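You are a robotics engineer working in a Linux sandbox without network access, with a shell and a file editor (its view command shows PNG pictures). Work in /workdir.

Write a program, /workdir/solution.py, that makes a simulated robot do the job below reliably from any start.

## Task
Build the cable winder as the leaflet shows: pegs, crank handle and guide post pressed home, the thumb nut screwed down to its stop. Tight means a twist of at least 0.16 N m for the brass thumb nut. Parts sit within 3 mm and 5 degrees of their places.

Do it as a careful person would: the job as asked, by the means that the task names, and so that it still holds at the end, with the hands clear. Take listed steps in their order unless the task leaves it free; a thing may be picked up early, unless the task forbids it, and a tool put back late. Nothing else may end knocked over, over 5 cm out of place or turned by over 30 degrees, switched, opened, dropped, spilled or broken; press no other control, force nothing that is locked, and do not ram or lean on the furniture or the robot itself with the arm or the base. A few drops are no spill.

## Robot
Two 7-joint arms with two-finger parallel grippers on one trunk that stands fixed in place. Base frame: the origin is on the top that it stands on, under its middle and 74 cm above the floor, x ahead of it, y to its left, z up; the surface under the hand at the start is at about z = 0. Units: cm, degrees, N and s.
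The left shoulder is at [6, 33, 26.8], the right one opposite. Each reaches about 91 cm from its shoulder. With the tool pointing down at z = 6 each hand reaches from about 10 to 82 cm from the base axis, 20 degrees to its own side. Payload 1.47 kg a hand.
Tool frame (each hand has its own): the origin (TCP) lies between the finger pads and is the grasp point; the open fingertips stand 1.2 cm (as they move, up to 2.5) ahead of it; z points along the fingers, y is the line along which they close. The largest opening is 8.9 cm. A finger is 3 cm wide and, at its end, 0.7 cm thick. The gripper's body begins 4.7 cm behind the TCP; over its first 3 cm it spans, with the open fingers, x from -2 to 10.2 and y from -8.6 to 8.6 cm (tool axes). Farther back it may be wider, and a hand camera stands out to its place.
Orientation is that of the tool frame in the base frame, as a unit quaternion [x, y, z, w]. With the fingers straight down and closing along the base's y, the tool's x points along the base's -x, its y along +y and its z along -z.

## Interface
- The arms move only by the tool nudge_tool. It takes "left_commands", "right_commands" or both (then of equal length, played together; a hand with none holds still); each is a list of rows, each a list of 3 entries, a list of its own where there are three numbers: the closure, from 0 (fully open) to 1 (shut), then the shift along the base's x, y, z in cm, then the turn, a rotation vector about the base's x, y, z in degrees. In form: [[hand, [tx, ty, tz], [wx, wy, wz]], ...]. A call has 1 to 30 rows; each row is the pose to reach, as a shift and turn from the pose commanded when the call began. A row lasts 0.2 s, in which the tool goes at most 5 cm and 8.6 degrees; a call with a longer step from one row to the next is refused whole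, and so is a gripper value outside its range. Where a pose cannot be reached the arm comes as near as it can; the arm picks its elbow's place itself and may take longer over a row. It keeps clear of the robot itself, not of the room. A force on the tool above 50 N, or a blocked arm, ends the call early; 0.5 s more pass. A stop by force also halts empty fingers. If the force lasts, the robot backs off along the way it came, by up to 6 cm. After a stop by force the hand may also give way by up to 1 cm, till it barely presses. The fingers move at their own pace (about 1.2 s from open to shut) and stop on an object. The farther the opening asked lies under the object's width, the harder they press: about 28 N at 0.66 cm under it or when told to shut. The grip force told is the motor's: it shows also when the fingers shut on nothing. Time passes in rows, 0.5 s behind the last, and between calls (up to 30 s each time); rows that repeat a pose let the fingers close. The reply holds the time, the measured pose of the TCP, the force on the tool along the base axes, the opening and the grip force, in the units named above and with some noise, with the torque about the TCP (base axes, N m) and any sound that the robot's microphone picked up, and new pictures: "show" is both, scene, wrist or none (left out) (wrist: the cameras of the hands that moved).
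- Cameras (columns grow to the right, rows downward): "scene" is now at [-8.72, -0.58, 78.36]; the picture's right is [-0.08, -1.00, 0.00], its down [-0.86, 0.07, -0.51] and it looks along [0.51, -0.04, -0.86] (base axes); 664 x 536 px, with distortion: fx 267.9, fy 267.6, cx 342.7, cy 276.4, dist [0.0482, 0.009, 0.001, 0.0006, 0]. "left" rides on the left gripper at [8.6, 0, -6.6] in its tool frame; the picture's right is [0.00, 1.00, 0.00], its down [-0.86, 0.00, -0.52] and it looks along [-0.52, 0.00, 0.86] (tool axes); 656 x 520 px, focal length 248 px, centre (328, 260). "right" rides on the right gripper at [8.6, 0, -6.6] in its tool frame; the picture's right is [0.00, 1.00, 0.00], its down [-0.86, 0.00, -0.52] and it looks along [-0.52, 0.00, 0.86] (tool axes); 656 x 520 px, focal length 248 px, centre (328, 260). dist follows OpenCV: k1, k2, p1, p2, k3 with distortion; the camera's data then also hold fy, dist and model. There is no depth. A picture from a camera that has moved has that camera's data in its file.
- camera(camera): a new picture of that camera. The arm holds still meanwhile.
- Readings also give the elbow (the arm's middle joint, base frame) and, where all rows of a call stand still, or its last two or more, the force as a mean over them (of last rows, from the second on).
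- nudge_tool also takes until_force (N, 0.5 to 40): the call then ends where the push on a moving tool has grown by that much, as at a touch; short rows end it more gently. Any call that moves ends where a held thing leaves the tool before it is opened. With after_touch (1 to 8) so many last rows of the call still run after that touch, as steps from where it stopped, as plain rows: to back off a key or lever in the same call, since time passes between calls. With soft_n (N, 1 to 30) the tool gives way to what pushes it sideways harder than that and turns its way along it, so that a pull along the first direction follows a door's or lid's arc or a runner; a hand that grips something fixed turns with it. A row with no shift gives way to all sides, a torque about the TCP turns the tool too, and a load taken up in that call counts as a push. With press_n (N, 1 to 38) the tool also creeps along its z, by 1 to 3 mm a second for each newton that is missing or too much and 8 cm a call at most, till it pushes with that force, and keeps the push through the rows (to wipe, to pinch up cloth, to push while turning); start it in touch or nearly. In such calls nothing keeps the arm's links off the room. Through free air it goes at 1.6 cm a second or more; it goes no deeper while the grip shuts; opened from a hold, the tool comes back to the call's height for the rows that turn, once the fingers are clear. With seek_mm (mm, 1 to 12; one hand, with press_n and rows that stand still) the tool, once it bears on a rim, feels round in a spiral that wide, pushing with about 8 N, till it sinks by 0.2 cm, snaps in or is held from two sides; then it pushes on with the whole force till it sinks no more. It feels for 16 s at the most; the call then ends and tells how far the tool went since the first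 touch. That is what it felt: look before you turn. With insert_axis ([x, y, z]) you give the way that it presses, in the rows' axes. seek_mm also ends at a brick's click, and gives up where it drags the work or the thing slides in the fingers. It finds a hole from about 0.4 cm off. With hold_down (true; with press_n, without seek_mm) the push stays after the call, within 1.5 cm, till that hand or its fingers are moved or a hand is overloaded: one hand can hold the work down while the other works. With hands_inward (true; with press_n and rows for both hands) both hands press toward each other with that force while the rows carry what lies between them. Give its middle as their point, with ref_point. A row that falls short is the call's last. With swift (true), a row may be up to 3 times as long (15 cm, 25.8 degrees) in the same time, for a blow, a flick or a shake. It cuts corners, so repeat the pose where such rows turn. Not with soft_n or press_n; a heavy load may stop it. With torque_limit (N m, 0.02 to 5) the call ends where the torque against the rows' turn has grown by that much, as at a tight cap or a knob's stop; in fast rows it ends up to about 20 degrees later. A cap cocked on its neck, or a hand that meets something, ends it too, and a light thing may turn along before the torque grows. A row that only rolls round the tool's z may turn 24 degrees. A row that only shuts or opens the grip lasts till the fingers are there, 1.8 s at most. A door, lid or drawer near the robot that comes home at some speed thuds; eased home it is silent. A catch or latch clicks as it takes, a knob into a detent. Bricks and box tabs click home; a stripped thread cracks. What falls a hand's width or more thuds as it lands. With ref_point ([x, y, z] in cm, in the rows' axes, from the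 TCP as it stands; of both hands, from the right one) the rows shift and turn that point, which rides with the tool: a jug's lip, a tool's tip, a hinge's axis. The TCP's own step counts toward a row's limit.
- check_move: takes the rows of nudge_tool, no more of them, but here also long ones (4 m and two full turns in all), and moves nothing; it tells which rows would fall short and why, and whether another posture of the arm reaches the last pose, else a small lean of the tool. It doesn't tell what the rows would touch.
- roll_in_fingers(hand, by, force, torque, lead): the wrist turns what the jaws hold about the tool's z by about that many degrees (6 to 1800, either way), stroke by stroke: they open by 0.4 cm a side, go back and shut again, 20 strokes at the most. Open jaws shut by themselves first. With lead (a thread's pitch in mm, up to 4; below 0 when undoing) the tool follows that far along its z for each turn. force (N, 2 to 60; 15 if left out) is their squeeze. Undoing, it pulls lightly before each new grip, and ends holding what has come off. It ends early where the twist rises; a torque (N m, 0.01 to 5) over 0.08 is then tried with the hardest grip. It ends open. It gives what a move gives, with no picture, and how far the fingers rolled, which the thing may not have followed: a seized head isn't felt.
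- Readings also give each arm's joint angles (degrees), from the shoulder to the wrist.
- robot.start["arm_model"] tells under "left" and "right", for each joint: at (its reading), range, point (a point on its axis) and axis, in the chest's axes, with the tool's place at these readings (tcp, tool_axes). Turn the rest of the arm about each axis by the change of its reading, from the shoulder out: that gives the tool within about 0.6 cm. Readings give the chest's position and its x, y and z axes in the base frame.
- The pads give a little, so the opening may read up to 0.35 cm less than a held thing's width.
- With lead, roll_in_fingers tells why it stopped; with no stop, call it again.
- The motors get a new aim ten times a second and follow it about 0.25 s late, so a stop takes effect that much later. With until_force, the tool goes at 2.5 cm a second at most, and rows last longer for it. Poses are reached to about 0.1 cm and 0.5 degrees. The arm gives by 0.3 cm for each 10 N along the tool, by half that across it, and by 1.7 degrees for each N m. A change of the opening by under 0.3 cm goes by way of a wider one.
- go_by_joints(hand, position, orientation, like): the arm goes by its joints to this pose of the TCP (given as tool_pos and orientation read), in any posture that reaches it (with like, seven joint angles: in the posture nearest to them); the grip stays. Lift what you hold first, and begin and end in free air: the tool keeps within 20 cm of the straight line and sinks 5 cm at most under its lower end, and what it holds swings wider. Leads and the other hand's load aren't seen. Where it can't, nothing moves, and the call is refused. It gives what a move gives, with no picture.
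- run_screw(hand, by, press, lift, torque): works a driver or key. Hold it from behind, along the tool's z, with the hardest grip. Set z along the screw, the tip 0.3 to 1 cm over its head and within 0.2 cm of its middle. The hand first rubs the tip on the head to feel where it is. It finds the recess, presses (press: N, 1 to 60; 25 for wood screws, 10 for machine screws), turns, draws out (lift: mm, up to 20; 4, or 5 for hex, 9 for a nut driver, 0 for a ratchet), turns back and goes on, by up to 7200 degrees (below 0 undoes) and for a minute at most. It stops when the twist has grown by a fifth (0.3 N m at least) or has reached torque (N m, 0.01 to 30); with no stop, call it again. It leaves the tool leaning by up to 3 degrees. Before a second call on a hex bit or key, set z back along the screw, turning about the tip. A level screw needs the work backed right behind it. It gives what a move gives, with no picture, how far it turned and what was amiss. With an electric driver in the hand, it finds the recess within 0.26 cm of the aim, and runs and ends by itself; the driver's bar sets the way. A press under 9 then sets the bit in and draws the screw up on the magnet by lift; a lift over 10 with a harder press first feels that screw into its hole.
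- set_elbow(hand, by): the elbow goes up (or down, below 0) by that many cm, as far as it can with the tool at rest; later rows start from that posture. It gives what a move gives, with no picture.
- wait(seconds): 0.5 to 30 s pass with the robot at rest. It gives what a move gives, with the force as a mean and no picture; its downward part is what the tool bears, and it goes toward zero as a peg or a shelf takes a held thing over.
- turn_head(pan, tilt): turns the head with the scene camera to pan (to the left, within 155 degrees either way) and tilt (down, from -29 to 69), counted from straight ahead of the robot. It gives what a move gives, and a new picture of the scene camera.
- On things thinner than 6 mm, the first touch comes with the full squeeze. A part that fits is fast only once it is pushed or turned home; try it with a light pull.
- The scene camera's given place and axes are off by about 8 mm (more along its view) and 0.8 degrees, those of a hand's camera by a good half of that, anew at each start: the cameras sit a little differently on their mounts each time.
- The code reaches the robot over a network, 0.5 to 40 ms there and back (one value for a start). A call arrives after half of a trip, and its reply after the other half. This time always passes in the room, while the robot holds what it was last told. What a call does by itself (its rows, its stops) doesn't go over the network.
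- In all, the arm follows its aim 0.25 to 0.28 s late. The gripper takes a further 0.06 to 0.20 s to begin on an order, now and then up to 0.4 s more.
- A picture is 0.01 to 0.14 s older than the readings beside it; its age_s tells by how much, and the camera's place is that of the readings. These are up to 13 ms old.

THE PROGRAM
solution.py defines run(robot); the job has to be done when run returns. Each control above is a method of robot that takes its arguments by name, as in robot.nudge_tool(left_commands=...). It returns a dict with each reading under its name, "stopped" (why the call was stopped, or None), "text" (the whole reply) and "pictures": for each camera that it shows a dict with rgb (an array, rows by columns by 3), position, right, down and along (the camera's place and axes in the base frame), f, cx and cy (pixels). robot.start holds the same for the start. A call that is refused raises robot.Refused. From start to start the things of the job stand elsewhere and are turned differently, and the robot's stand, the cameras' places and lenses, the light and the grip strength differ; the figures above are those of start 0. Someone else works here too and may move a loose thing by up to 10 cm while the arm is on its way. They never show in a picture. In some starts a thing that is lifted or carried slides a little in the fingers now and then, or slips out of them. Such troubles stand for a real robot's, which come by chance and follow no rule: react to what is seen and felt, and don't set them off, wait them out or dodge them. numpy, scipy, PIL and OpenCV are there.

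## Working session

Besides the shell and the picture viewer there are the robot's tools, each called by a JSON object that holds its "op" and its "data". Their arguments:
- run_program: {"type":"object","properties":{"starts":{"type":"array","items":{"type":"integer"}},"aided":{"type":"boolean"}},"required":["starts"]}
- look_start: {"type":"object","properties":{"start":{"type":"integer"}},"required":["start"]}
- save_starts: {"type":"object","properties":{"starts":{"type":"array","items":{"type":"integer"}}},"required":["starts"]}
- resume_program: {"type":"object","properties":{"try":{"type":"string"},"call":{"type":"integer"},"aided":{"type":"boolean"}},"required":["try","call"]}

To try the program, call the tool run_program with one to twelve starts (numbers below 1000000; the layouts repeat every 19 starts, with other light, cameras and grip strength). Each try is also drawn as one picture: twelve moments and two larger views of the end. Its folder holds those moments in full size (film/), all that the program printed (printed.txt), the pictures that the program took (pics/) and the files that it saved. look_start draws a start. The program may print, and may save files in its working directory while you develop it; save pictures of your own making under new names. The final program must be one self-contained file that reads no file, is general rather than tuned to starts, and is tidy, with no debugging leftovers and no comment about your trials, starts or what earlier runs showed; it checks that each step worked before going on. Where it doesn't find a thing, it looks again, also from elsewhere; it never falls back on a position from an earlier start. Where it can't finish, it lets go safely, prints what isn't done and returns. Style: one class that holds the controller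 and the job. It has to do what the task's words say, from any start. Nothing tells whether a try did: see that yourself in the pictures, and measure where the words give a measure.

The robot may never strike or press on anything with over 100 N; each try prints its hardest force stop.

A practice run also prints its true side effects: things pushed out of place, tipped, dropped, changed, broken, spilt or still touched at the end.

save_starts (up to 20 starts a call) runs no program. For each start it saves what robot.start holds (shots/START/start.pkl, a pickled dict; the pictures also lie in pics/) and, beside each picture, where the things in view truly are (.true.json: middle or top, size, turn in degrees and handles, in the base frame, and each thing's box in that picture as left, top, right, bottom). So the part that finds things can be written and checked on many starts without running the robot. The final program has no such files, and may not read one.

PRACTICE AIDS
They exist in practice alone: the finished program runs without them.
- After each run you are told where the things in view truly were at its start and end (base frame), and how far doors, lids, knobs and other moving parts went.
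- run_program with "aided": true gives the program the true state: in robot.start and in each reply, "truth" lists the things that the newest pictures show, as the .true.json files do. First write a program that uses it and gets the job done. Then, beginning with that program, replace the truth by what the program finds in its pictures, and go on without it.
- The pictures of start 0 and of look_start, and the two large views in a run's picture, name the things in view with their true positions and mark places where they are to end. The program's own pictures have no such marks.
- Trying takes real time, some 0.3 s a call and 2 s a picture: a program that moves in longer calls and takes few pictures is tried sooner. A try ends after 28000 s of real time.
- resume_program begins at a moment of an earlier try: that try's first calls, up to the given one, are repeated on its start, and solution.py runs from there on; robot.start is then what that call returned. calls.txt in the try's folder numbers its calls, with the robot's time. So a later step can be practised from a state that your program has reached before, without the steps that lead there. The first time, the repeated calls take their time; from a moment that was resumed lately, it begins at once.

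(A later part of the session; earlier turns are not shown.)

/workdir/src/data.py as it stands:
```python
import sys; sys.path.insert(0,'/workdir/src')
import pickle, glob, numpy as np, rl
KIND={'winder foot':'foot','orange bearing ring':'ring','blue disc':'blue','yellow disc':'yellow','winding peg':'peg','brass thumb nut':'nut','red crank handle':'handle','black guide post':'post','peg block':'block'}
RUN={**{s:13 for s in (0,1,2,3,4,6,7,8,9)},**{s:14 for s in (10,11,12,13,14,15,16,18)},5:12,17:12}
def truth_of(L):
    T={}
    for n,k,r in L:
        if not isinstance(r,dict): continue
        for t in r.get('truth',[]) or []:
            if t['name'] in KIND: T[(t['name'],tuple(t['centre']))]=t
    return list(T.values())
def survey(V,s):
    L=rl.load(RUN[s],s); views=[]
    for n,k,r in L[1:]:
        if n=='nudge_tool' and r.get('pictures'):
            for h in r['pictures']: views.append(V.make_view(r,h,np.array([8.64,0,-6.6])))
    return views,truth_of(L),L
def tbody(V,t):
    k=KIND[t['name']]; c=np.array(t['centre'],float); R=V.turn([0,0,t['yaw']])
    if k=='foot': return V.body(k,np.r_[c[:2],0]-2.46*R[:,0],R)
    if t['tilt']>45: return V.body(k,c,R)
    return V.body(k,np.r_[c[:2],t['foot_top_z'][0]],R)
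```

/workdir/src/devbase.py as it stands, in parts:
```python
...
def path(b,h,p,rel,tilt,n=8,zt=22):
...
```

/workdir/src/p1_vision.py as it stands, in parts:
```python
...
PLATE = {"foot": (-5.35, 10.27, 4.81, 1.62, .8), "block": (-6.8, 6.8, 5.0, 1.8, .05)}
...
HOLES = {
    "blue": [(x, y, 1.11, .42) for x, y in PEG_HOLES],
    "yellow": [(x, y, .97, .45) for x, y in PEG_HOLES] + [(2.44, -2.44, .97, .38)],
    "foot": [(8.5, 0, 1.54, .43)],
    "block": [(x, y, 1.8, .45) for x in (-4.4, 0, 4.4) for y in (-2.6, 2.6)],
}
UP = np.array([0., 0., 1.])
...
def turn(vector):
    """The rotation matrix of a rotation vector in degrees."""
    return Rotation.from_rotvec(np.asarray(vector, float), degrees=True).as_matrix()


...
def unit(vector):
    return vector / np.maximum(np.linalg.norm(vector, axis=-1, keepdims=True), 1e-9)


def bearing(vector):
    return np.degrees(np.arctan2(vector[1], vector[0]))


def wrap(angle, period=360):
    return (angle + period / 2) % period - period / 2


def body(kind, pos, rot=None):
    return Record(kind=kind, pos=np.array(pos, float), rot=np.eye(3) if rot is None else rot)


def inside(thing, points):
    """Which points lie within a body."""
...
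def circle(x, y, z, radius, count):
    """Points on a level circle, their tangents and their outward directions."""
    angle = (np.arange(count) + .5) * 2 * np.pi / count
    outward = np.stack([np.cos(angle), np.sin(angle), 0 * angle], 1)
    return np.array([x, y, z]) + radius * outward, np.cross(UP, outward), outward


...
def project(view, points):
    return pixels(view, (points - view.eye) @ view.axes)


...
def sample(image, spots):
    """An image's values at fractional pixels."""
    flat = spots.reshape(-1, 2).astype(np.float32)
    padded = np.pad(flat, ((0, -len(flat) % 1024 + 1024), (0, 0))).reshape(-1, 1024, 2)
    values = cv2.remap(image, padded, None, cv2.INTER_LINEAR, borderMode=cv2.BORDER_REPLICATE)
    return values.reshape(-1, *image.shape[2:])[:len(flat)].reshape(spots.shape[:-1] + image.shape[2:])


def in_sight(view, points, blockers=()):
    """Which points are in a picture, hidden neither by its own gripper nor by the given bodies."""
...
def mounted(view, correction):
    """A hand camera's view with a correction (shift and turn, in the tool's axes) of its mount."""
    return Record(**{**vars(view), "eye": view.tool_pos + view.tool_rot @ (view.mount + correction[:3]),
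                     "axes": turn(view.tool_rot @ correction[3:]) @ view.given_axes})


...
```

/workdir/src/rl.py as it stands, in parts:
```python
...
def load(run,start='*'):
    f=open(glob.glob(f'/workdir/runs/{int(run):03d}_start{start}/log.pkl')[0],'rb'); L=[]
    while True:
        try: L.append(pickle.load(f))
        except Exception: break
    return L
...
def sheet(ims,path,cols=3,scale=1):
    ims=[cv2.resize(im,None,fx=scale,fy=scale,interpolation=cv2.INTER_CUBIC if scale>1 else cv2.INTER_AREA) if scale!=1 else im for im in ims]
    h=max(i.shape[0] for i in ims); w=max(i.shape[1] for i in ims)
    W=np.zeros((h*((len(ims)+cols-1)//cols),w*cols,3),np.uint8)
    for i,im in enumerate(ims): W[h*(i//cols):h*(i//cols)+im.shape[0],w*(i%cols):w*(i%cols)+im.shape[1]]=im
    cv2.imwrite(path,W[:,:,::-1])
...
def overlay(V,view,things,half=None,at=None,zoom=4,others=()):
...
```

```bash
cd /workdir; cat > src/p2_find.py <<'EOF'
from p1_vision import *


# ---------------------------------------------------------------------------- finding things

# Colours against the table's, as the mean and spread of log brightness, log red/green and log green/blue.
TONE = {
    "table": ((0, 0, 0), (.3, .05, .06)),
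    "foot": ((-.32, -.34, .03), (.45, .15, .12)),
    "block": ((-.06, .21, .32), (.4, .08, .13)),
    "blue": ((-.53, -.45, -.59), (.5, .28, .25)),
    "yellow": ((-.2, .15, 1.4), (.5, .1, .5)),
    "ring": ((-.31, .56, .76), (.5, .16, .45)),
    "nut": ((-.5, .23, 1.0), (.6, .12, .45)),
    "peg": ((.05, 0, 0), (.4, .09, .1)),
    "handle": ((-.95, 1.15, .17), (.6, .4, .35)),
    "post": ((-1.41, 0, .05), (.5, .18, .22)),
}
# The small parts as plain cylinders: radius, lower end, upper end.
ROD = {"ring": (1.38, 0, 1.18), "nut": (1.46, .35, 1.41), "peg": (.7, 1, 4.26), "handle": (.72, 1, 5.1), "post": (.75, 1.1, 7)}
FACE = {"foot": 1.62, "block": 1.8, "blue": 1.19, "yellow": 1.01}
CELL = .5
AREA = np.stack(np.meshgrid(np.arange(-6, 72, CELL), np.arange(-68, 58, CELL), 0., indexing="ij"), -1)[:, :, 0]


def prepared(view):
    """A view with its colours taken against the table's, and with the strength and direction of its edges."""
    table = AREA[20:104:3, 20:-20:3].reshape(-1, 3)
    table = table[in_sight(view, table)]
    white = np.median(sample(view.image, project(view, table)), 0) if len(table) else view.image.mean((0, 1))
    logs = np.log(view.image / white + .03).astype(np.float32)
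    view.tone = np.dstack([logs.mean(2), logs[..., 0] - logs[..., 1], logs[..., 1] - logs[..., 2]])
    soft = cv2.GaussianBlur(np.log(view.image + 25), (0, 0), .6)
    across, down = (cv2.Sobel(soft, -1, *order, scale=1 / 8) for order in ((1, 0), (0, 1)))
    products = np.dstack([np.mean(a * b, 2) for a, b in ((across, across), (across, down), (down, down))])
    view.tensor = cv2.GaussianBlur(products, (0, 0), 1)
    view.table_seen = in_sight(view, AREA.reshape(-1, 3) + UP).reshape(AREA.shape[:2])
    return view


def likeness(view, kind, points):
    """How well the colours at some points suit a kind of thing, from 0 to 1."""
    mean, spread = TONE[kind]
    return np.exp(-.5 * np.sum(((sample(view.tone, project(view, points)) - mean) / spread) ** 2, -1))


def edginess(view, points, tangents):
    """How clearly edges run through some points along the given directions, from -1 to 1."""
    spots = project(view, points)
    x, y = np.moveaxis(unit(project(view, points + .01 * tangents) - spots), -1, 0)
    xx, xy, yy = np.moveaxis(sample(view.tensor, spots), -1, 0)
    along = xx * x * x + 2 * xy * x * y + yy * y * y
    return (xx + yy - 2 * along) / (xx + yy + .012 ** 2)


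def from_above(views, measure):
    """A measure over the table's cells, as the mean of the views that show them, the nearer counting more."""
    weights = [view.table_seen * (30 / np.linalg.norm(AREA - view.eye, axis=-1)) ** 2 for view in views]
    return sum(weight * measure(view) for weight, view in zip(weights, views)) / (sum(weights) + .2)


def flat_scores(views, kind, height=0):
    """How well a plate or a disc suits each cell of the table, for each of its turns."""
    likely = from_above(views, lambda view: likeness(view, kind, AREA + (height + FACE[kind]) * UP))
    patch = AREA[:57, :57] - AREA[28, 28] + .5 * UP
    scores = []
    for yaw in range(0, 360 if kind in PLATE else 1, 5):
        shape = inside(body(kind, [0, 0, 0], turn([0, 0, yaw])), patch).astype(np.float32)
        border = cv2.dilate(shape, np.ones((5, 5))) - shape
        scores.append(cv2.filter2D(likely, -1, shape / shape.sum() - border / border.sum()))
    return np.array(scores)


def best_flat(kind, scores):
    yaw, *cell = np.unravel_index(scores.argmax(), scores.shape)
    return body(kind, AREA[tuple(cell)], turn([0, 0, 5 * yaw])) if scores.max() > .15 else None


def turned_to_holes(views, thing, pivot, angles):
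    """A body turned about a point by that angle at which the pictures show its holes best."""
    rims = [circle(*hole, 12) for hole in HOLES[thing.kind]]
    points, tangents = (np.concatenate([rim[i] for rim in rims]) @ thing.rot.T for i in (0, 1))
    turns = turn(np.outer(angles, UP))
    points, tangents = pivot + (thing.pos + points - pivot) @ turns.transpose(0, 2, 1), tangents @ turns.transpose(0, 2, 1)
    score = sum(edginess(view, points, tangents) * in_sight(view, points.reshape(-1, 3)).reshape(len(angles), -1)
                * (30 / np.linalg.norm(pivot - view.eye)) ** 2 for view in views)
    best = turns[score.sum(1).argmax()]
    return body(thing.kind, pivot + best @ (thing.pos - pivot), best @ thing.rot)


def rod_scores(views, kind, feet, axes):
    """How well a small part's outline and colour suit the pictures, for many places and directions."""
    radius, low, high = ROD[kind]
    heights = np.linspace(low, high, int(3 + high - low))[1:-1]
    total, weights = 0, .7
    for view in views:
        middle = feet + axes * (low + high) / 2
        side = unit(np.cross(axes, middle - view.eye))
        beyond = np.cross(side, axes) * -np.sign(np.sum(axes * (middle - view.eye), 1, keepdims=True))
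        outline = [(feet + z * axes + sign * radius * side, axes) for z in heights for sign in (-1, 1)]
        for cos, sin in ((.6, -.8), (1, 0), (.6, .8)):
            outward, tangent = cos * beyond + sin * side, cos * side - sin * beyond
            outline += [(feet + high * axes + radius * outward, tangent), (feet + low * axes - radius * outward, tangent)]
        edges = edginess(view, *map(np.array, zip(*outline))).mean(0)
        colour = likeness(view, kind, np.array([point * .6 + middle * .4 for point, _ in outline[::2]])).mean(0)
        weight = in_sight(view, middle) * (30 / np.linalg.norm(middle - view.eye, axis=1)) ** 2
        total, weights = total + weight * np.maximum(edges, 0) * np.sqrt(colour), weights + weight
    return total / weights
EOF
cat > t7.py <<'EOF'
import sys,time; sys.path.insert(0,'/workdir/src')
from data import *
import p2_find as V, cv2
from p2_find import *
OUT={}
for s in range(19):
    views,T,L=survey(V,s); t0=time.time()
    views=[prepared(v) for v in views]; t1=time.time()
    B={b.kind:b for b in (tbody(V,t) for t in T)}
    F={}
    for k in FACE:
        sc=flat_scores(views,k); F[k]=best_flat(k,sc); F[k].sc=sc.max()
    t2=time.time()
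    f=F['foot']; F['foot']=turned_to_holes(views,f,f.pos+2.46*f.rot[:,0],[0,180]); F['foot'].sc=f.sc
    print(s,'%.1f %.1f'%(t1-t0,t2-t1),' '.join('%s %.2f d%.1f y%d'%(k,b.sc,np.linalg.norm(b.pos-B[k].pos),wrap(bearing(b.rot[:,0])-bearing(B[k].rot[:,0]),360 if k=='foot' else 180) if k in PLATE else 0) for k,b in F.items()))
EOF
python3 t7.py
```

```text
0 1.0 0.4 foot 0.63 d0.1 y0 block 0.62 d0.5 y0 blue 0.56 d0.6 y0 yellow 0.51 d0.2 y0
1 0.8 0.4 foot 0.59 d0.4 y2 block 0.61 d0.0 y0 blue 0.57 d0.3 y0 yellow 0.57 d0.3 y0
2 0.9 0.4 foot 0.59 d0.1 y2 block 0.57 d0.0 y5 blue 0.42 d0.1 y0 yellow 0.49 d0.1 y0
3 0.8 0.4 foot 0.56 d0.2 y-1 block 0.61 d0.4 y2 blue 0.53 d0.2 y0 yellow 0.51 d0.1 y0
4 0.9 0.4 foot 0.57 d0.0 y0 block 0.54 d0.5 y-5 blue 0.45 d0.2 y0 yellow 0.52 d0.3 y0
5 0.9 0.4 foot 0.52 d0.2 y0 block 0.59 d0.0 y-5 blue 0.56 d0.5 y0 yellow 0.43 d0.1 y0
6 0.8 0.4 foot 0.57 d0.4 y0 block 0.50 d0.0 y-5 blue 0.53 d0.2 y0 yellow 0.48 d0.4 y0
7 0.9 0.4 foot 0.48 d0.3 y4 block 0.56 d0.0 y-5 blue 0.49 d0.3 y0 yellow 0.50 d0.1 y0
8 0.8 0.4 foot 0.55 d0.5 y-2 block 0.56 d0.0 y-5 blue 0.48 d0.5 y0 yellow 0.46 d0.8 y0
9 0.9 0.4 foot 0.58 d0.7 y-2 block 0.44 d0.0 y5 blue 0.59 d0.4 y0 yellow 0.45 d0.5 y0
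10 0.8 0.4 foot 0.66 d0.1 y1 block 0.59 d0.0 y0 blue 0.47 d0.4 y0 yellow 0.52 d0.3 y0
11 0.9 0.4 foot 0.62 d0.3 y-2 block 0.58 d0.0 y0 blue 0.59 d0.3 y0 yellow 0.55 d0.1 y0
12 0.9 0.4 foot 0.59 d0.2 y-1 block 0.54 d0.0 y-5 blue 0.52 d0.4 y0 yellow 0.50 d0.2 y0
13 0.9 0.4 foot 0.52 d5.2 y-180 block 0.54 d0.7 y5 blue 0.46 d0.9 y0 yellow 0.52 d0.9 y0
14 0.9 0.4 foot 0.53 d0.1 y2 block 0.63 d0.0 y0 blue 0.52 d0.2 y0 yellow 0.53 d0.2 y0
15 0.9 0.4 foot 0.52 d0.3 y-1 block 0.50 d0.5 y-5 blue 0.42 d0.2 y0 yellow 0.45 d0.1 y0
16 0.9 0.4 foot 0.59 d4.9 y178 block 0.58 d0.5 y-5 blue 0.44 d0.6 y0 yellow 0.43 d0.3 y0
17 0.9 0.4 foot 0.52 d0.1 y1 block 0.56 d0.5 y-5 blue 0.48 d0.5 y0 yellow 0.52 d0.6 y0
18 0.8 0.4 foot 0.56 d0.5 y-3 block 0.54 d0.0 y-5 blue 0.59 d0.2 y0 yellow 0.50 d0.2 y0
```

```bash
cd /workdir; cat >> src/p2_find.py <<'EOF'


def shifted(thing, change):
    """A body moved by x, y and z and turned about the vertical."""
    return body(thing.kind, thing.pos + change[:3], turn(change[3] * UP) @ thing.rot)


def calibrate(views, things):
    """Corrections of the hand cameras' mounts, and the flat things' true places, from all views together."""
    def scene(x):
        corrected = [mounted(view, x[:6] if view.hand == "left" else x[6:12]) for view in views]
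        return list(product(corrected, placed(x)))

    def placed(x):
        return [shifted(thing, np.insert(change, 2, 0)) for thing, change in zip(things, x[12:].reshape(-1, 3))]

    result = fit(scene, 2 * [.4, .4, .6, .5, .5, .5] + len(things) * [.5, .5, 4], (8, 5, 3, 2, 1.5, 1.5))
    return {"left": result.x[:6], "right": result.x[6:12]}, placed(result.x), result
EOF
cat > t8.py <<'EOF'
import sys,time,pickle; sys.path.insert(0,'/workdir/src')
from data import *
import p2_find as V, cv2
from p2_find import *
ims=[]
for s in (0,3,7,18):
    views,T,L=survey(V,s); t0=time.time()
    B={b.kind:b for b in (tbody(V,t) for t in T)}
    c,P,r=calibrate(views,[B[k] for k in ('foot','blue','yellow')])
    print(s,np.round(r.x,2),np.round(r.error[:12],2),r.share,time.time()-t0)
    for v in views[1:3]:
        ims.append(rl.overlay(V,mounted(v,c[v.hand]),[B['block']]))
rl.sheet(ims,'v/a.png',4,.9)
EOF
python3 t8.py
```

```text
0 [ 0.36 -0.22 -0.49 -0.07 -0.21 -0.22  0.24  0.2  -0.65  0.19  0.06 -0.06
  0.   -0.01 -0.25 -0.08  0.02  0.19 -0.05  0.02 -0.21] [0.03 0.03 0.04 0.05 0.07 0.04 0.02 0.01 0.01 0.02 0.03 0.02] 0.9166778 0.42923831939697266
3 [-0.04  0.11  0.07  0.03 -0.15 -0.12 -0.24 -0.06  0.05  0.47  0.03 -0.
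 -0.02 -0.    0.28  0.   -0.03 -0.72 -0.02  0.02  0.03] [0.03 0.03 0.03 0.05 0.06 0.05 0.02 0.01 0.01 0.02 0.03 0.02] 0.8809148 0.4217677116394043
7 [-0.38  0.13  0.31  0.09  0.26  0.04 -0.36 -0.37  0.52 -0.58  0.32 -0.47
 -0.01 -0.01 -0.1  -0.03 -0.03  0.09 -0.    0.01 -0.29] [0.03 0.03 0.03 0.04 0.06 0.04 0.02 0.01 0.01 0.02 0.03 0.02] 0.9094421 0.4335629940032959
18 [ 0.5   0.02 -0.06  0.27  0.01 -0.42 -0.07 -0.27  0.71  0.27 -0.21 -0.22
  0.04  0.   -0.05  0.04 -0.04 -0.1   0.04  0.03  0.24] [0.04 0.05 0.04 0.08 0.08 0.06 0.02 0.01 0.01 0.02 0.03 0.02] 0.89726436 0.43941426277160645
```

View /workdir/v/a.png

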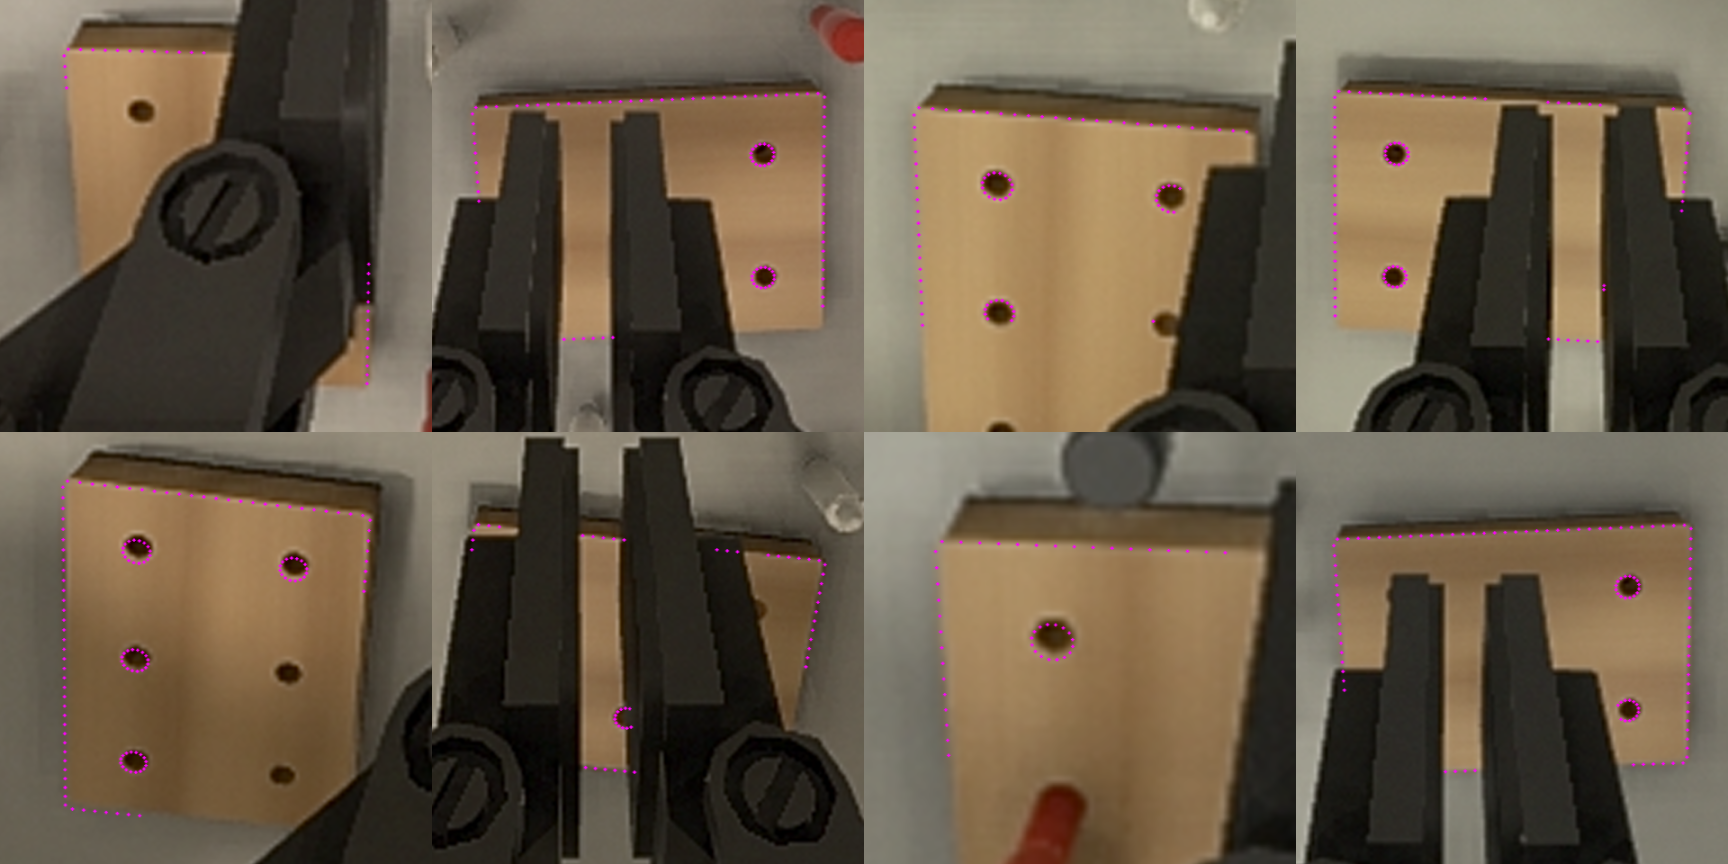

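```bash
cd /workdir; python3 - <<'EOF'
s=open('src/p2_find.py').read()
s=s.replace("""    view.table_seen =""","""    view.busy = cv2.GaussianBlur(np.minimum(np.sqrt(products[..., 0] + products[..., 2]) / .02, 1) ** 2, (0, 0), 4)
    view.table_seen =""")
s+='''

def posed(thing, change):
    """A body moved and turned by six numbers, about its own origin."""
    return body(thing.kind, thing.pos + change[:3], turn(change[3:]) @ thing.rot)


def refined(views, thing, others=(), play=.3, reaches=(4, 3, 2, 1.5)):
    """A body at rest, slid and turned on its support till it suits the pictures; it carries the fit's share."""
    spin = 1e-3 if thing.kind in ROD and thing.rot[2, 2] > .9 else 4
    result = fit(lambda x: list(product(views, [shifted(thing, x)])), [play, play, 1e-3, spin], reaches, others)
    return Record(**vars(shifted(thing, result.x)), share=result.share, count=result.counts.sum())


def rod_candidates(views, kind, level, lying):
    """The likeliest places of a small part that stands or lies at some level, with their scores."""
    radius, low, high = ROD[kind]
    middles = AREA + (level + (max(r for r, _ in PROFILE[kind]) if lying else (low + high) / 2)) * UP
    promise = from_above(views, lambda view: likeness(view, kind, middles) * sample(view.busy, project(view, middles)))
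    middles = middles.reshape(-1, 3)[np.argsort(-promise.ravel())[:2000 if kind == "peg" else 300]]
    middles = np.concatenate([middles + [x, y, 0] for x, y in product((-CELL / 4, CELL / 4), repeat=2)])
    rots = [turn([0, 0, yaw]) @ turn([0, 90, 0]) for yaw in range(0, 180, 12)] if lying else [np.eye(3)]
    scores = np.array([rod_scores(views, kind, middles - rot[:, 2] * (low + high) / 2, np.tile(rot[:, 2], (len(middles), 1)))
                       for rot in rots])
    candidates = []
    while len(candidates) < 8 and scores.max() > .05:
        way, place = np.unravel_index(scores.argmax(), scores.shape)
        candidates.append((scores.max(), middles[place], rots[way]))
        scores[:, np.linalg.norm(middles - middles[place], axis=1) < 2] = 0
    return candidates
'''
open('src/p2_find.py','w').write(s)
EOF
cat > t9.py <<'EOF'
import sys,time,pickle; sys.path.insert(0,'/workdir/src')
from data import *
import p2_find as V, cv2
from p2_find import *
CAL={}
for s in range(19):
    views,T,L=survey(V,s); t0=time.time()
    views=[prepared(v) for v in views]
    TB=[tbody(V,t) for t in T]; B={b.kind:b for b in TB}
    F=[best_flat(k,flat_scores(views,k)) for k in FACE]
    c,F,r=calibrate(views,F)
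    cv=[mounted(v,c[v.hand]) for v in views]
    F=[turned_to_holes(cv,f,f.pos+2.46*f.rot[:,0]*(f.kind=='foot'),np.arange(0,360,180 if f.kind in PLATE else 2)) for f in F]
    c,F,r=calibrate(views,F); cv=[mounted(v,c[v.hand]) for v in views]
    CAL[s]=(c,F)
    print(s,'share %.2f'%r.share,' '.join('%s d%.2f y%.1f'%(b.kind,np.linalg.norm(b.pos-B[b.kind].pos),wrap(bearing(b.rot[:,0])-bearing(B[b.kind].rot[:,0]),{'block':180,'blue':90}.get(b.kind,360))) for b in F),'%.1fs'%(time.time()-t0))
    line=''
    for k in ROD:
        line+=' | '+k
        for sc,m,rot in rod_candidates(cv,k,0,False)[:6 if k=='peg' else 2]:
            d=min(np.linalg.norm((m-b.pos)[:2]) for b in TB if b.kind==k)
            line+=' %.2f'%sc+('*' if d<.4 else '?' if d<1.5 else '')
    print('    ',line,'%.1fs'%(time.time()-t0))
pickle.dump(CAL,open('v/cal.pkl','wb'))
EOF
python3 t9.py
```

```text
0 share 0.92 foot d0.02 y-0.3 block d0.02 y-0.0 blue d0.09 y0.2 yellow d0.06 y-0.3 2.8s
      | ring 0.70* 0.15 | nut 0.53* 0.32 | peg 0.44* 0.42* 0.39* 0.33* 0.28 0.27 | handle 0.59* 0.13 | post 0.53* 0.25 3.5s
1 share 0.90 foot d0.13 y-0.9 block d0.07 y-0.1 blue d0.13 y-0.3 yellow d0.09 y-0.3 2.9s
      | ring 0.59* 0.05 | nut 0.60* 0.33 | peg 0.36* 0.34* 0.33* 0.28* 0.27 0.24 | handle 0.57* 0.16 | post 0.57* 0.27 3.6s
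2 share 0.90 foot d0.07 y0.1 block d0.02 y-0.0 blue d0.05 y0.4 yellow d0.07 y-0.4 3.2s
      | ring 0.61* 0.11 | nut 0.43* 0.32 | peg 0.42* 0.32* 0.32* 0.31* 0.23 0.23 | handle 0.58* 0.15 | post 0.64* 0.21 3.9s
3 share 0.88 foot d0.02 y0.3 block d0.03 y0.0 blue d0.03 y-0.7 yellow d0.03 y0.0 3.1s
      | ring 0.65* 0.14 | nut 0.67* 0.28 | peg 0.43* 0.40* 0.33* 0.26 0.25* 0.25 | handle 0.58* 0.12 | post 0.22? 0.19 3.8s
4 share 0.91 foot d0.10 y-0.2 block d0.03 y-0.0 blue d0.05 y0.5 yellow d0.03 y0.0 3.2s
      | ring 0.62* 0.11 | nut 0.50* 0.27 | peg 0.40* 0.35* 0.27* 0.27 0.26 0.26 | handle 0.57* 0.14 | post 0.59* 0.26 3.9s
5 share 0.85 foot d0.02 y-0.3 block d0.09 y0.0 blue d0.06 y0.4 yellow d0.06 y0.0 3.0s
      | ring 0.60* 0.08 | nut 0.65* 0.43 | peg 0.34* 0.29* 0.26* 0.26* 0.26 0.25 | handle 0.59* 0.17 | post 0.47* 0.21 3.7s
6 share 0.92 foot d0.09 y-0.2 block d0.06 y-0.1 blue d0.07 y-0.1 yellow d0.08 y-0.1 3.0s
      | ring 0.61* 0.17 | nut 0.70* 0.30 | peg 0.36* 0.33* 0.29* 0.28 0.28* 0.25 | handle 0.61* 0.14 | post 0.59* 0.25 3.7s
7 share 0.91 foot d0.01 y-0.2 block d0.06 y-0.0 blue d0.04 y0.1 yellow d0.01 y-0.3 3.0s
      | ring 0.59* 0.08 | nut 0.60* 0.27 | peg 0.44* 0.32* 0.28* 0.27* 0.27 0.24 | handle 0.51* 0.11 | post 0.56* 0.25 3.7s
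8 share 0.90 foot d0.13 y-0.5 block d0.04 y-0.1 blue d0.04 y-0.2 yellow d0.07 y0.0 3.1s
      | ring 0.64* 0.14 | nut 0.56* 0.33 | peg 0.53* 0.41* 0.36* 0.32* 0.25 0.23 | handle 0.60* 0.09 | post 0.47* 0.25 3.7s
9 share 0.85 foot d0.08 y-0.2 block d0.07 y0.0 blue d0.07 y0.3 yellow d0.08 y0.2 3.1s
      | ring 0.64* 0.07 | nut 0.53* 0.25 | peg 0.47* 0.46* 0.42* 0.38* 0.24 0.23 | handle 0.65* 0.13 | post 0.58* 0.17 3.8s
10 share 0.88 foot d0.05 y0.2 block d0.07 y-0.0 blue d0.04 y0.1 yellow d0.07 y0.1 3.0s
      | ring 0.60* 0.18 | nut 0.60* 0.29 | peg 0.41* 0.36* 0.34* 0.30* 0.24 0.24 | handle 0.51* 0.13 | post 0.57* 0.18 3.7s
11 share 0.88 foot d0.01 y0.5 block d0.05 y-0.0 blue d0.11 y-0.2 yellow d0.02 y-0.0 3.4s
      | ring 0.53* 0.10 | nut 0.63? 0.36 | peg 0.53* 0.46* 0.38* 0.29* 0.26 0.25 | handle 0.56* 0.10 | post 0.53* 0.17 4.2s
12 share 0.88 foot d0.07 y-0.3 block d0.02 y-0.0 blue d0.09 y-0.1 yellow d0.03 y0.1 3.3s
      | ring 0.45* 0.08 | nut 0.62* 0.34 | peg 0.40* 0.36* 0.31* 0.25* 0.25 0.24 | handle 0.33* 0.13 | post 0.60* 0.27 4.0s
13 share 0.89 foot d0.16 y-0.7 block d0.03 y-0.0 blue d0.12 y-0.6 yellow d0.10 y0.3 3.1s
      | ring 0.51* 0.10 | nut 0.60* 0.28 | peg 0.45* 0.38* 0.37* 0.26* 0.25 0.23 | handle 0.56* 0.13 | post 0.55* 0.20 3.8s
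14 share 0.88 foot d0.09 y-0.2 block d0.02 y-0.1 blue d0.08 y-0.1 yellow d0.08 y-0.2 3.2s
      | ring 0.62* 0.09 | nut 0.61* 0.31 | peg 0.45* 0.38* 0.36* 0.31* 0.29 0.27 | handle 0.56* 0.13 | post 0.54* 0.23 3.9s
15 share 0.86 foot d0.06 y-0.1 block d0.04 y-0.1 blue d0.07 y0.3 yellow d0.07 y-0.1 3.0s
      | ring 0.59* 0.07 | nut 0.49* 0.25 | peg 0.33* 0.32* 0.31* 0.26 0.25 0.23? | handle 0.56* 0.09 | post 0.52* 0.27 3.7s
16 share 0.90 foot d0.06 y-0.4 block d0.06 y-0.1 blue d0.09 y-0.2 yellow d0.03 y-0.3 3.0s
      | ring 0.59* 0.17 | nut 0.59* 0.31 | peg 0.39* 0.36* 0.33* 0.25 0.24 0.24 | handle 0.53* 0.11 | post 0.63* 0.26 3.7s
17 share 0.89 foot d0.12 y-0.1 block d0.04 y0.0 blue d0.11 y-0.1 yellow d0.09 y0.3 3.1s
      | ring 0.65* 0.16 | nut 0.68* 0.33 | peg 0.40* 0.38* 0.32* 0.26 0.24 0.23 | handle 0.61* 0.12 | post 0.56* 0.27 3.8s
18 share 0.88 foot d0.04 y0.1 block d0.02 y-0.1 blue d0.06 y-0.1 yellow d0.05 y0.2 3.0s
      | ring 0.58* 0.08 | nut 0.48* 0.35 | peg 0.37* 0.36* 0.35* 0.33* 0.29 0.29 | handle 0.40* 0.15 | post 0.54* 0.29 3.7s
```

```bash
cd /workdir; cat > t10.py <<'EOF'
import sys,time,pickle; sys.path.insert(0,'/workdir/src')
from data import *
import p2_find as V, cv2
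from p2_find import *
CAL=pickle.load(open('v/cal.pkl','rb'))
for s in range(19):
    views,T,L=survey(V,s); t0=time.time()
    c,F=CAL[s]
    cv=[prepared(mounted(v,c[v.hand])) for v in views]
    TB=[tbody(V,t) for t in T]
    line=''
    for k in ('peg','nut','post'):
        line+='\n    '+k
        for sc,m,rot in rod_candidates(cv,k,0,False)[:8 if k=='peg' else 2]:
            b=refined(cv,body(k,m*[1,1,0]),F)
            d=min(np.linalg.norm((b.pos-t.pos)[:2]) for t in TB if t.kind==k)
            s2=rod_scores(cv,k,b.pos[None],UP[None])[0]
            line+=' %.2f/%.2f'%(s2,b.share)+('*%.2f'%d if d<1 else '(%d,%d)'%tuple(b.pos[:2]))
    print(s,line,'%.1fs'%(time.time()-t0))
EOF
python3 t10.py
```

```text
0 
    peg 0.45/0.84*0.03 0.42/0.84*0.05 0.39/0.82*0.04 0.31/0.81*0.03 0.28/0.39(53,33) 0.26/0.38(52,-26) 0.23/0.39(10,36) 0.23/0.36(51,14)
    nut 0.58/0.90*0.08 0.31/0.56(33,13)
    post 0.57/0.96*0.01 0.20/0.38(33,30) 2.5s
1 
    peg 0.38/0.79*0.04 0.34/0.83*0.05 0.34/0.78*0.09 0.31/0.79*0.11 0.27/0.36(53,33) 0.27/0.28(55,17) 0.23/0.37(53,16) 0.24/0.26(56,-25)
    nut 0.60/0.88*0.07 0.31/0.52(42,17)
    post 0.56/0.91*0.06 0.25/0.34(33,30) 2.4s
2 
    peg 0.43/0.82*0.08 0.31/0.78*0.04 0.32/0.86*0.04 0.33/0.80*0.07 0.25/0.31(47,3) 0.23/0.42(48,38) 0.24/0.24(33,-21) 0.19/0.39(10,36)
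    nut 0.46/0.84*0.05 0.32/0.53(35,21)
    post 0.65/0.94*0.06 0.24/0.27(27,42) 2.3s
3 
    peg 0.44/0.77*0.07 0.40/0.80*0.04 0.35/0.71*0.04 0.26/0.37(48,38) 0.23/0.73*0.05 0.24/0.18(61,-21) 0.24/0.40(48,21) 0.21/0.29(48,5)
    nut 0.66/0.84*0.09 0.28/0.45(36,23)
    post 0.23/0.33*0.85 0.02/0.27(28,35) 2.3s
4 
    peg 0.41/0.82*0.06 0.34/0.74*0.00 0.25/0.76*0.11 0.26/0.31(54,-19) 0.26/0.34(53,38) 0.26/0.30(52,-19) 0.23/0.35(53,21) 0.22/0.23(56,22)
    nut 0.48/0.88*0.03 0.35/0.44(43,13)
    post 0.59/0.92*0.07 0.26/0.27(33,35) 2.1s
5 
    peg 0.37/0.74*0.11 0.31/0.75*0.07 0.27/0.71*0.05 0.27/0.73*0.06 0.24/0.42(54,-18) 0.24/0.27(51,-59) 0.24/0.32(53,-34) 0.21/0.36(53,3)
    nut 0.64/0.72*0.10 0.39/0.51(33,-13)
    post 0.47/0.84*0.04 0.21/0.44(28,-2) 2.1s
6 
    peg 0.36/0.78*0.04 0.36/0.83*0.02 0.28/0.80*0.08 0.27/0.39(53,38) 0.29/0.81*0.03 0.25/0.28(52,-21) 0.25/0.27(56,-21) 0.24/0.38(53,19)
    nut 0.69/0.88*0.04 0.27/0.46(42,23)
    post 0.60/0.92*0.05 0.24/0.33(33,35) 2.1s
7 
    peg 0.48/0.87*0.05 0.29/0.82*0.06 0.31/0.23(3,-11) 0.28/0.34(48,-4) 0.27/0.81*0.03 0.25/0.27(49,-12) 0.27/0.34(8,38) 0.23/0.41(48,10)
    nut 0.59/0.88*0.08 0.26/0.43(34,20)
    post 0.56/0.87*0.05 0.23/0.41(29,35) 2.2s
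8 
    peg 0.55/0.84*0.03 0.41/0.81*0.04 0.38/0.81*0.10 0.31/0.77*0.11 0.25/0.41(48,38) 0.21/0.28(51,-20) 0.22/0.31(48,-2) 0.22/0.41(48,21)
    nut 0.54/0.85*0.07 0.32/0.52(35,22)
    post 0.51/0.91*0.07 0.24/0.38(29,35) 2.5s
9 
    peg 0.47/0.81*0.10 0.49/0.85*0.10 0.44/0.84*0.05 0.42/0.70*0.06 0.26/0.34(53,-12) 0.24/0.32(52,-4) 0.22/0.30(52,11) 0.22/0.28(53,-29)
    nut 0.52/0.79*0.10 0.23/0.45(29,18)
    post 0.60/0.87*0.08 0.18/0.29(54,48) 2.7s
10 
    peg 0.43/0.86*0.01 0.38/0.77*0.06 0.34/0.80*0.06 0.28/0.77*0.07 0.24/0.32(48,38) 0.26/0.21(12,-13) 0.25/0.29(46,11) 0.24/0.27(46,3)
    nut 0.61/0.87*0.02 0.31/0.51(30,15)
    post 0.57/0.91*0.09 0.20/0.27(27,42) 2.7s
11 
    peg 0.53/0.83*0.06 0.48/0.87*0.08 0.39/0.78*0.10 0.31/0.79*0.08 0.24/0.41(48,38) 0.26/0.22(10,-13) 0.22/0.35(48,8) 0.22/0.26(10,-19)
    nut 0.67/0.93*0.10 0.35/0.48(38,19)
    post 0.54/0.84*0.14 0.14/0.31(23,33) 2.6s
12 
    peg 0.41/0.78*0.05 0.36/0.72*0.09 0.30/0.72*0.01 0.25/0.27(53,33) 0.22/0.71*0.01 0.21/0.26(10,36) 0.23/0.36(52,11) 0.20/0.26(55,11)
    nut 0.61/0.90*0.07 0.33/0.33(46,19)
    post 0.62/0.86*0.01 0.23/0.30(33,30) 2.5s
13 
    peg 0.46/0.90*0.10 0.38/0.85*0.11 0.40/0.86*0.05 0.24/0.79*0.05 0.24/0.38(48,38) 0.20/0.29(10,36) 0.21/0.23(13,-13) 0.21/0.27(49,-14)
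    nut 0.59/0.91*0.07 0.25/0.39(36,24)
    post 0.58/0.88*0.02 0.21/0.27(27,42) 2.4s
14 
    peg 0.47/0.82*0.07 0.39/0.79*0.03 0.36/0.74*0.04 0.31/0.77*0.04 0.29/0.33(53,33) 0.25/0.27(53,-24) 0.26/0.31(11,36) 0.26/0.35(53,16)
    nut 0.58/0.85*0.04 0.30/0.46(44,16)
    post 0.52/0.85*0.07 0.23/0.32(33,30) 2.4s
15 
    peg 0.35/0.70*0.05 0.34/0.70*0.06 0.33/0.71*0.08 0.25/0.38(47,22) 0.23/0.38(48,38) 0.23/0.43*0.87 0.23/0.29(47,7) 0.20/0.17(60,-19)
    nut 0.45/0.82*0.05 0.27/0.46(29,20)
    post 0.54/0.85*0.03 0.26/0.35(29,35) 2.4s
16 
    peg 0.40/0.82*0.05 0.36/0.85*0.04 0.33/0.74*0.02 0.25/0.37(48,38) 0.28/0.30(8,38) 0.26/0.33(46,1) 0.28/0.29(46,-6) 0.21/0.32(46,16)
    nut 0.58/0.83*0.03 0.30/0.42(38,15)
    post 0.64/0.93*0.03 0.26/0.39(28,35) 2.3s
17 
    peg 0.39/0.73*0.06 0.38/0.81*0.08 0.31/0.71*0.04 0.24/0.40(53,38) 0.23/0.33(54,27) 0.23/0.30(50,-13) 0.26/0.36(8,37) 0.22/0.34(57,27)
    nut 0.67/0.89*0.06 0.32/0.44(36,23)
    post 0.56/0.85*0.04 0.23/0.35(33,35) 2.5s
18 
    peg 0.37/0.80*0.02 0.36/0.72*0.03 0.35/0.80*0.02 0.34/0.76*0.04 0.29/0.25(53,33) 0.25/0.32(54,-23) 0.25/0.27(56,-22) 0.27/0.32(52,17)
    nut 0.48/0.83*0.03 0.32/0.48(38,12)
    post 0.55/0.80*0.06 0.26/0.26(33,30) 2.6s
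```

```bash
cd /workdir; cat > t11.py <<'EOF'
import sys,time,pickle; sys.path.insert(0,'/workdir/src')
from data import *
import p2_find as V, cv2
from p2_find import *
CAL=pickle.load(open('v/cal.pkl','rb'))
ims=[]
for s in (0,4,7,16,5,15):
    views,T,L=survey(V,s); t0=time.time()
    c,F=CAL[s]
    cv=[prepared(mounted(v,c[v.hand])) for v in views]
    rgb=np.dstack([from_above(cv,lambda v:sample(v.image[...,i].copy(),project(v,AREA))) for i in range(3)])
    cover=sum(v.table_seen*(30/np.linalg.norm(AREA-v.eye,axis=-1))**2 for v in cv)
    bare=from_above(cv,lambda v:likeness(v,'table',AREA))
    calm=from_above(cv,lambda v:likeness(v,'table',AREA)*(1-sample(v.busy,project(v,AREA))))
    row=[np.clip(rgb*1.6,0,255)]+[np.dstack([np.clip(m,0,1)*255]*3) for m in (cover/4,bare,calm)]
    ims+=[r[::-1,::-1].astype(np.uint8) for r in row]
rl.sheet(ims,'v/a.png',4,1.7)
EOF
python3 t11.py
```

```text
(no output)
```

View /workdir/v/a.png

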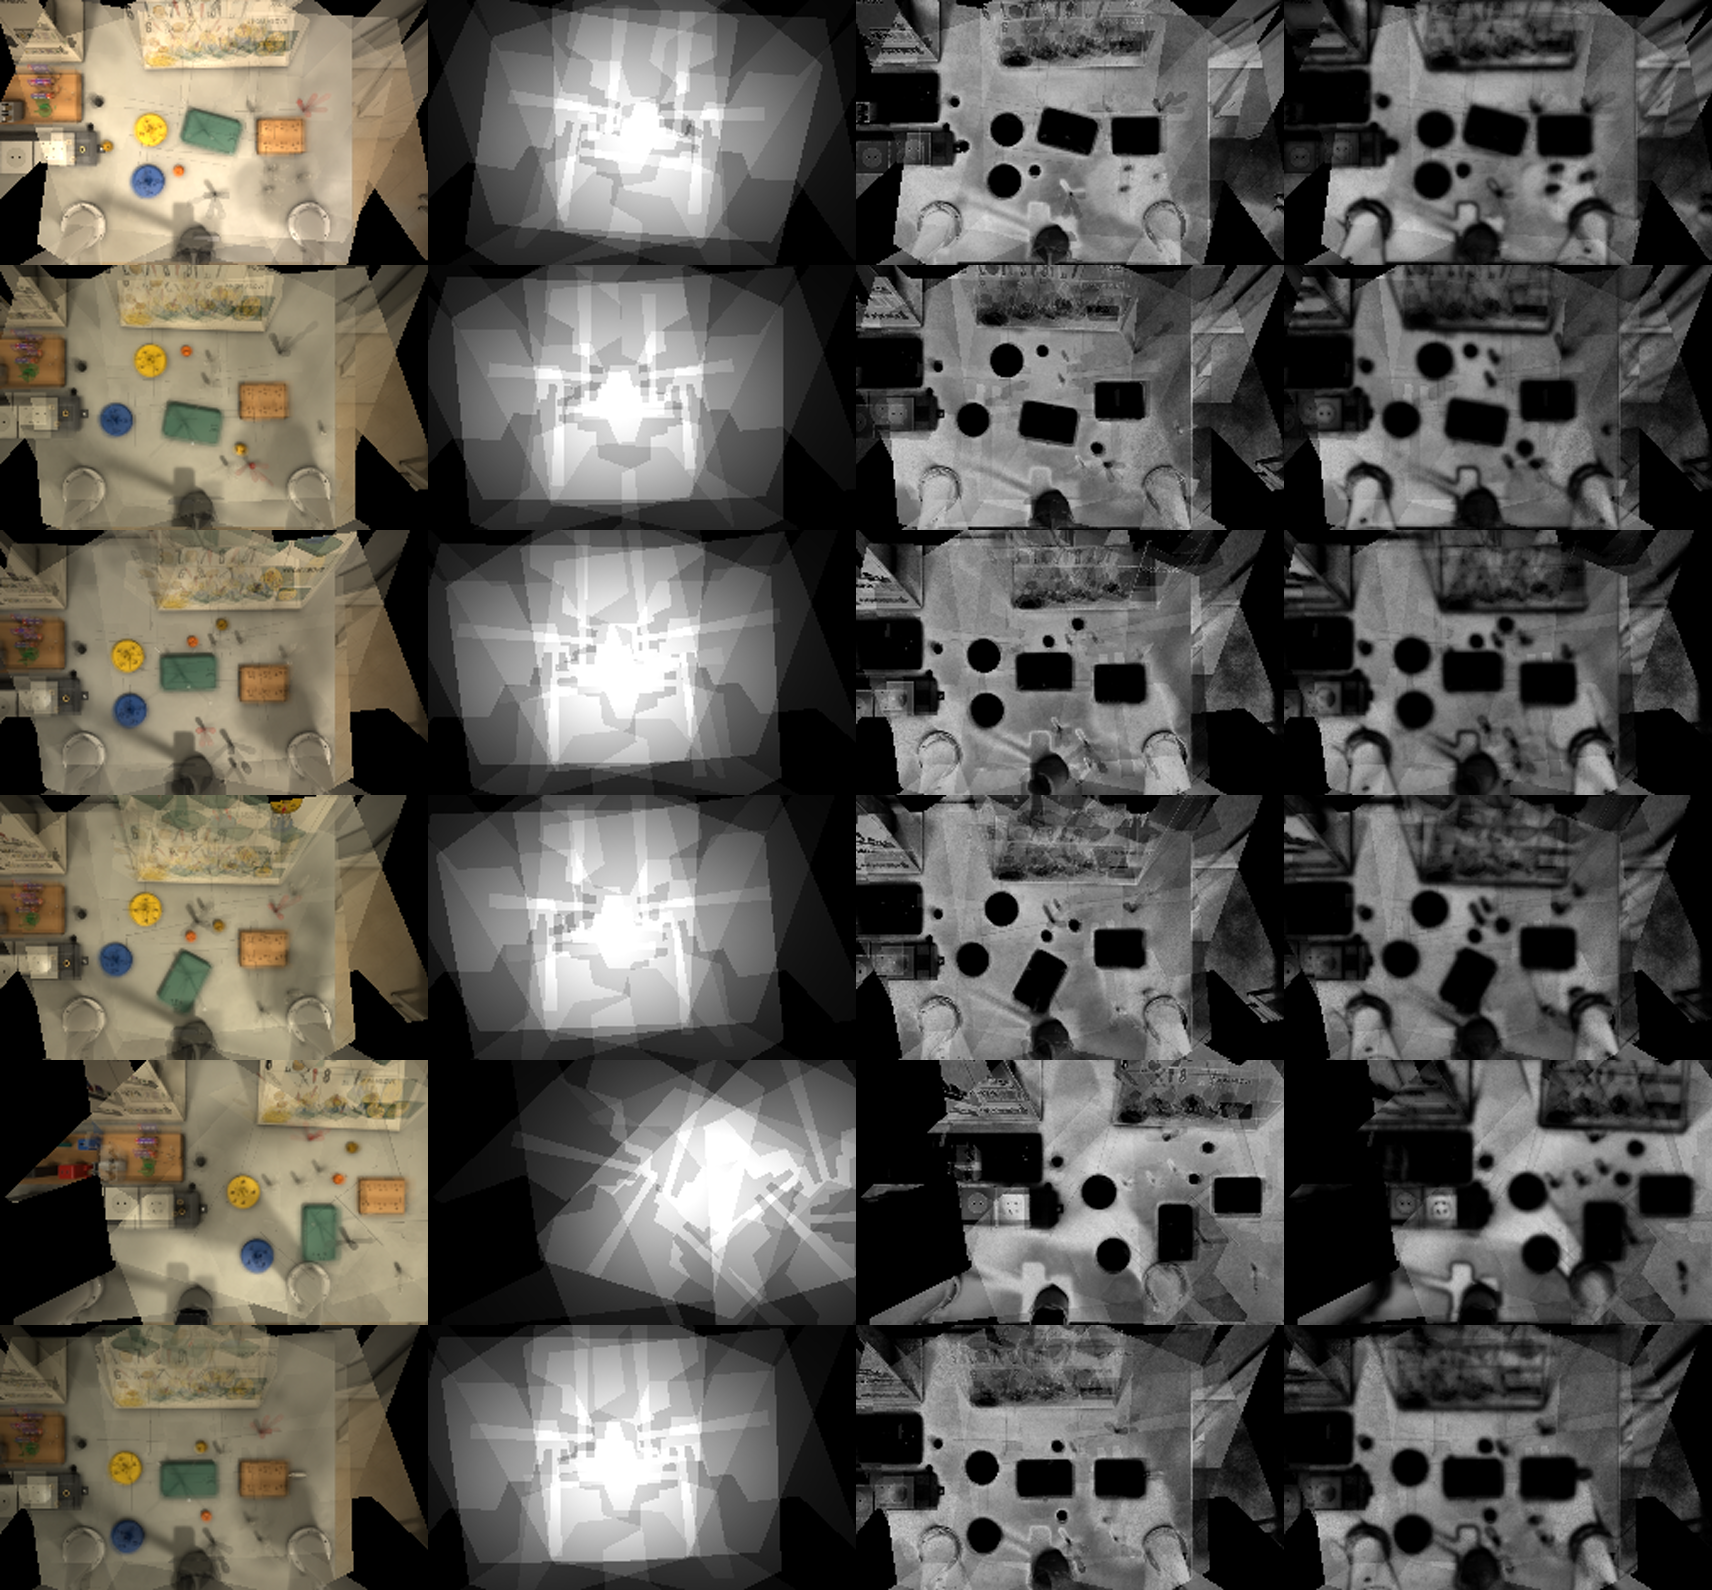

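```bash
cd /workdir; cat > t12.py <<'EOF'
import sys,time,pickle; sys.path.insert(0,'/workdir/src')
from data import *
import p2_find as V, cv2
from p2_find import *
CAL=pickle.load(open('v/cal.pkl','rb'))
ims=[]
for s,p in ((4,(23.2,-36.9)),(7,(2.3,-11.3)),(16,(13.5,-27.2))):
    views,T,L=survey(V,s); c,F=CAL[s]
    cv=[prepared(mounted(v,c[v.hand])) for v in views]
    b=body('peg',[*p,0]); r=refined(cv,b,F)
    print(s,r.pos,r.share,rod_scores(cv,'peg',b.pos[None],UP[None]),[ (round(refined([v],b,F,1e-3).share,2),round(float(rod_scores([v]*9,'peg',b.pos[None],UP[None])[0]),2)) for v in cv])
    for v in cv: ims.append(rl.overlay(V,v,[b],half=25))
rl.sheet(ims,'v/a.png',8,.42)
EOF
python3 t12.py
```

```text
4 [ 2.31551694e+01 -3.69639352e+01  1.39095507e-05] 0.75359654 [0.08142989] [(np.float32(0.53), 0.06), (np.float32(0.0), 0.0), (np.float32(0.62), 0.0), (np.float32(0.74), 0.14), (np.float32(0.0), 0.0), (np.float32(0.0), 0.0), (np.float32(0.0), 0.0), (np.float32(0.0), 0.0)]
7 [ 2.29930639e+00 -1.13071464e+01  2.43172971e-06] 0.7691326 [0.29906016] [(np.float32(0.0), 0.0), (np.float32(0.94), 0.54), (np.float32(0.0), 0.0), (np.float32(0.78), 0.4), (np.float32(0.0), 0.0), (np.float32(0.16), 0.0), (np.float32(0.0), 0.0), (np.float32(0.0), 0.0)]
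16 [ 1.35351127e+01 -2.71796418e+01  3.12224789e-05] 0.8456132 [0.35881633] [(np.float32(0.78), 0.69), (np.float32(0.91), 0.21), (np.float32(0.0), 0.0), (np.float32(0.64), 0.31), (np.float32(0.0), 0.0), (np.float32(0.0), 0.0), (np.float32(0.94), 0.0), (np.float32(0.0), 0.0)]
```

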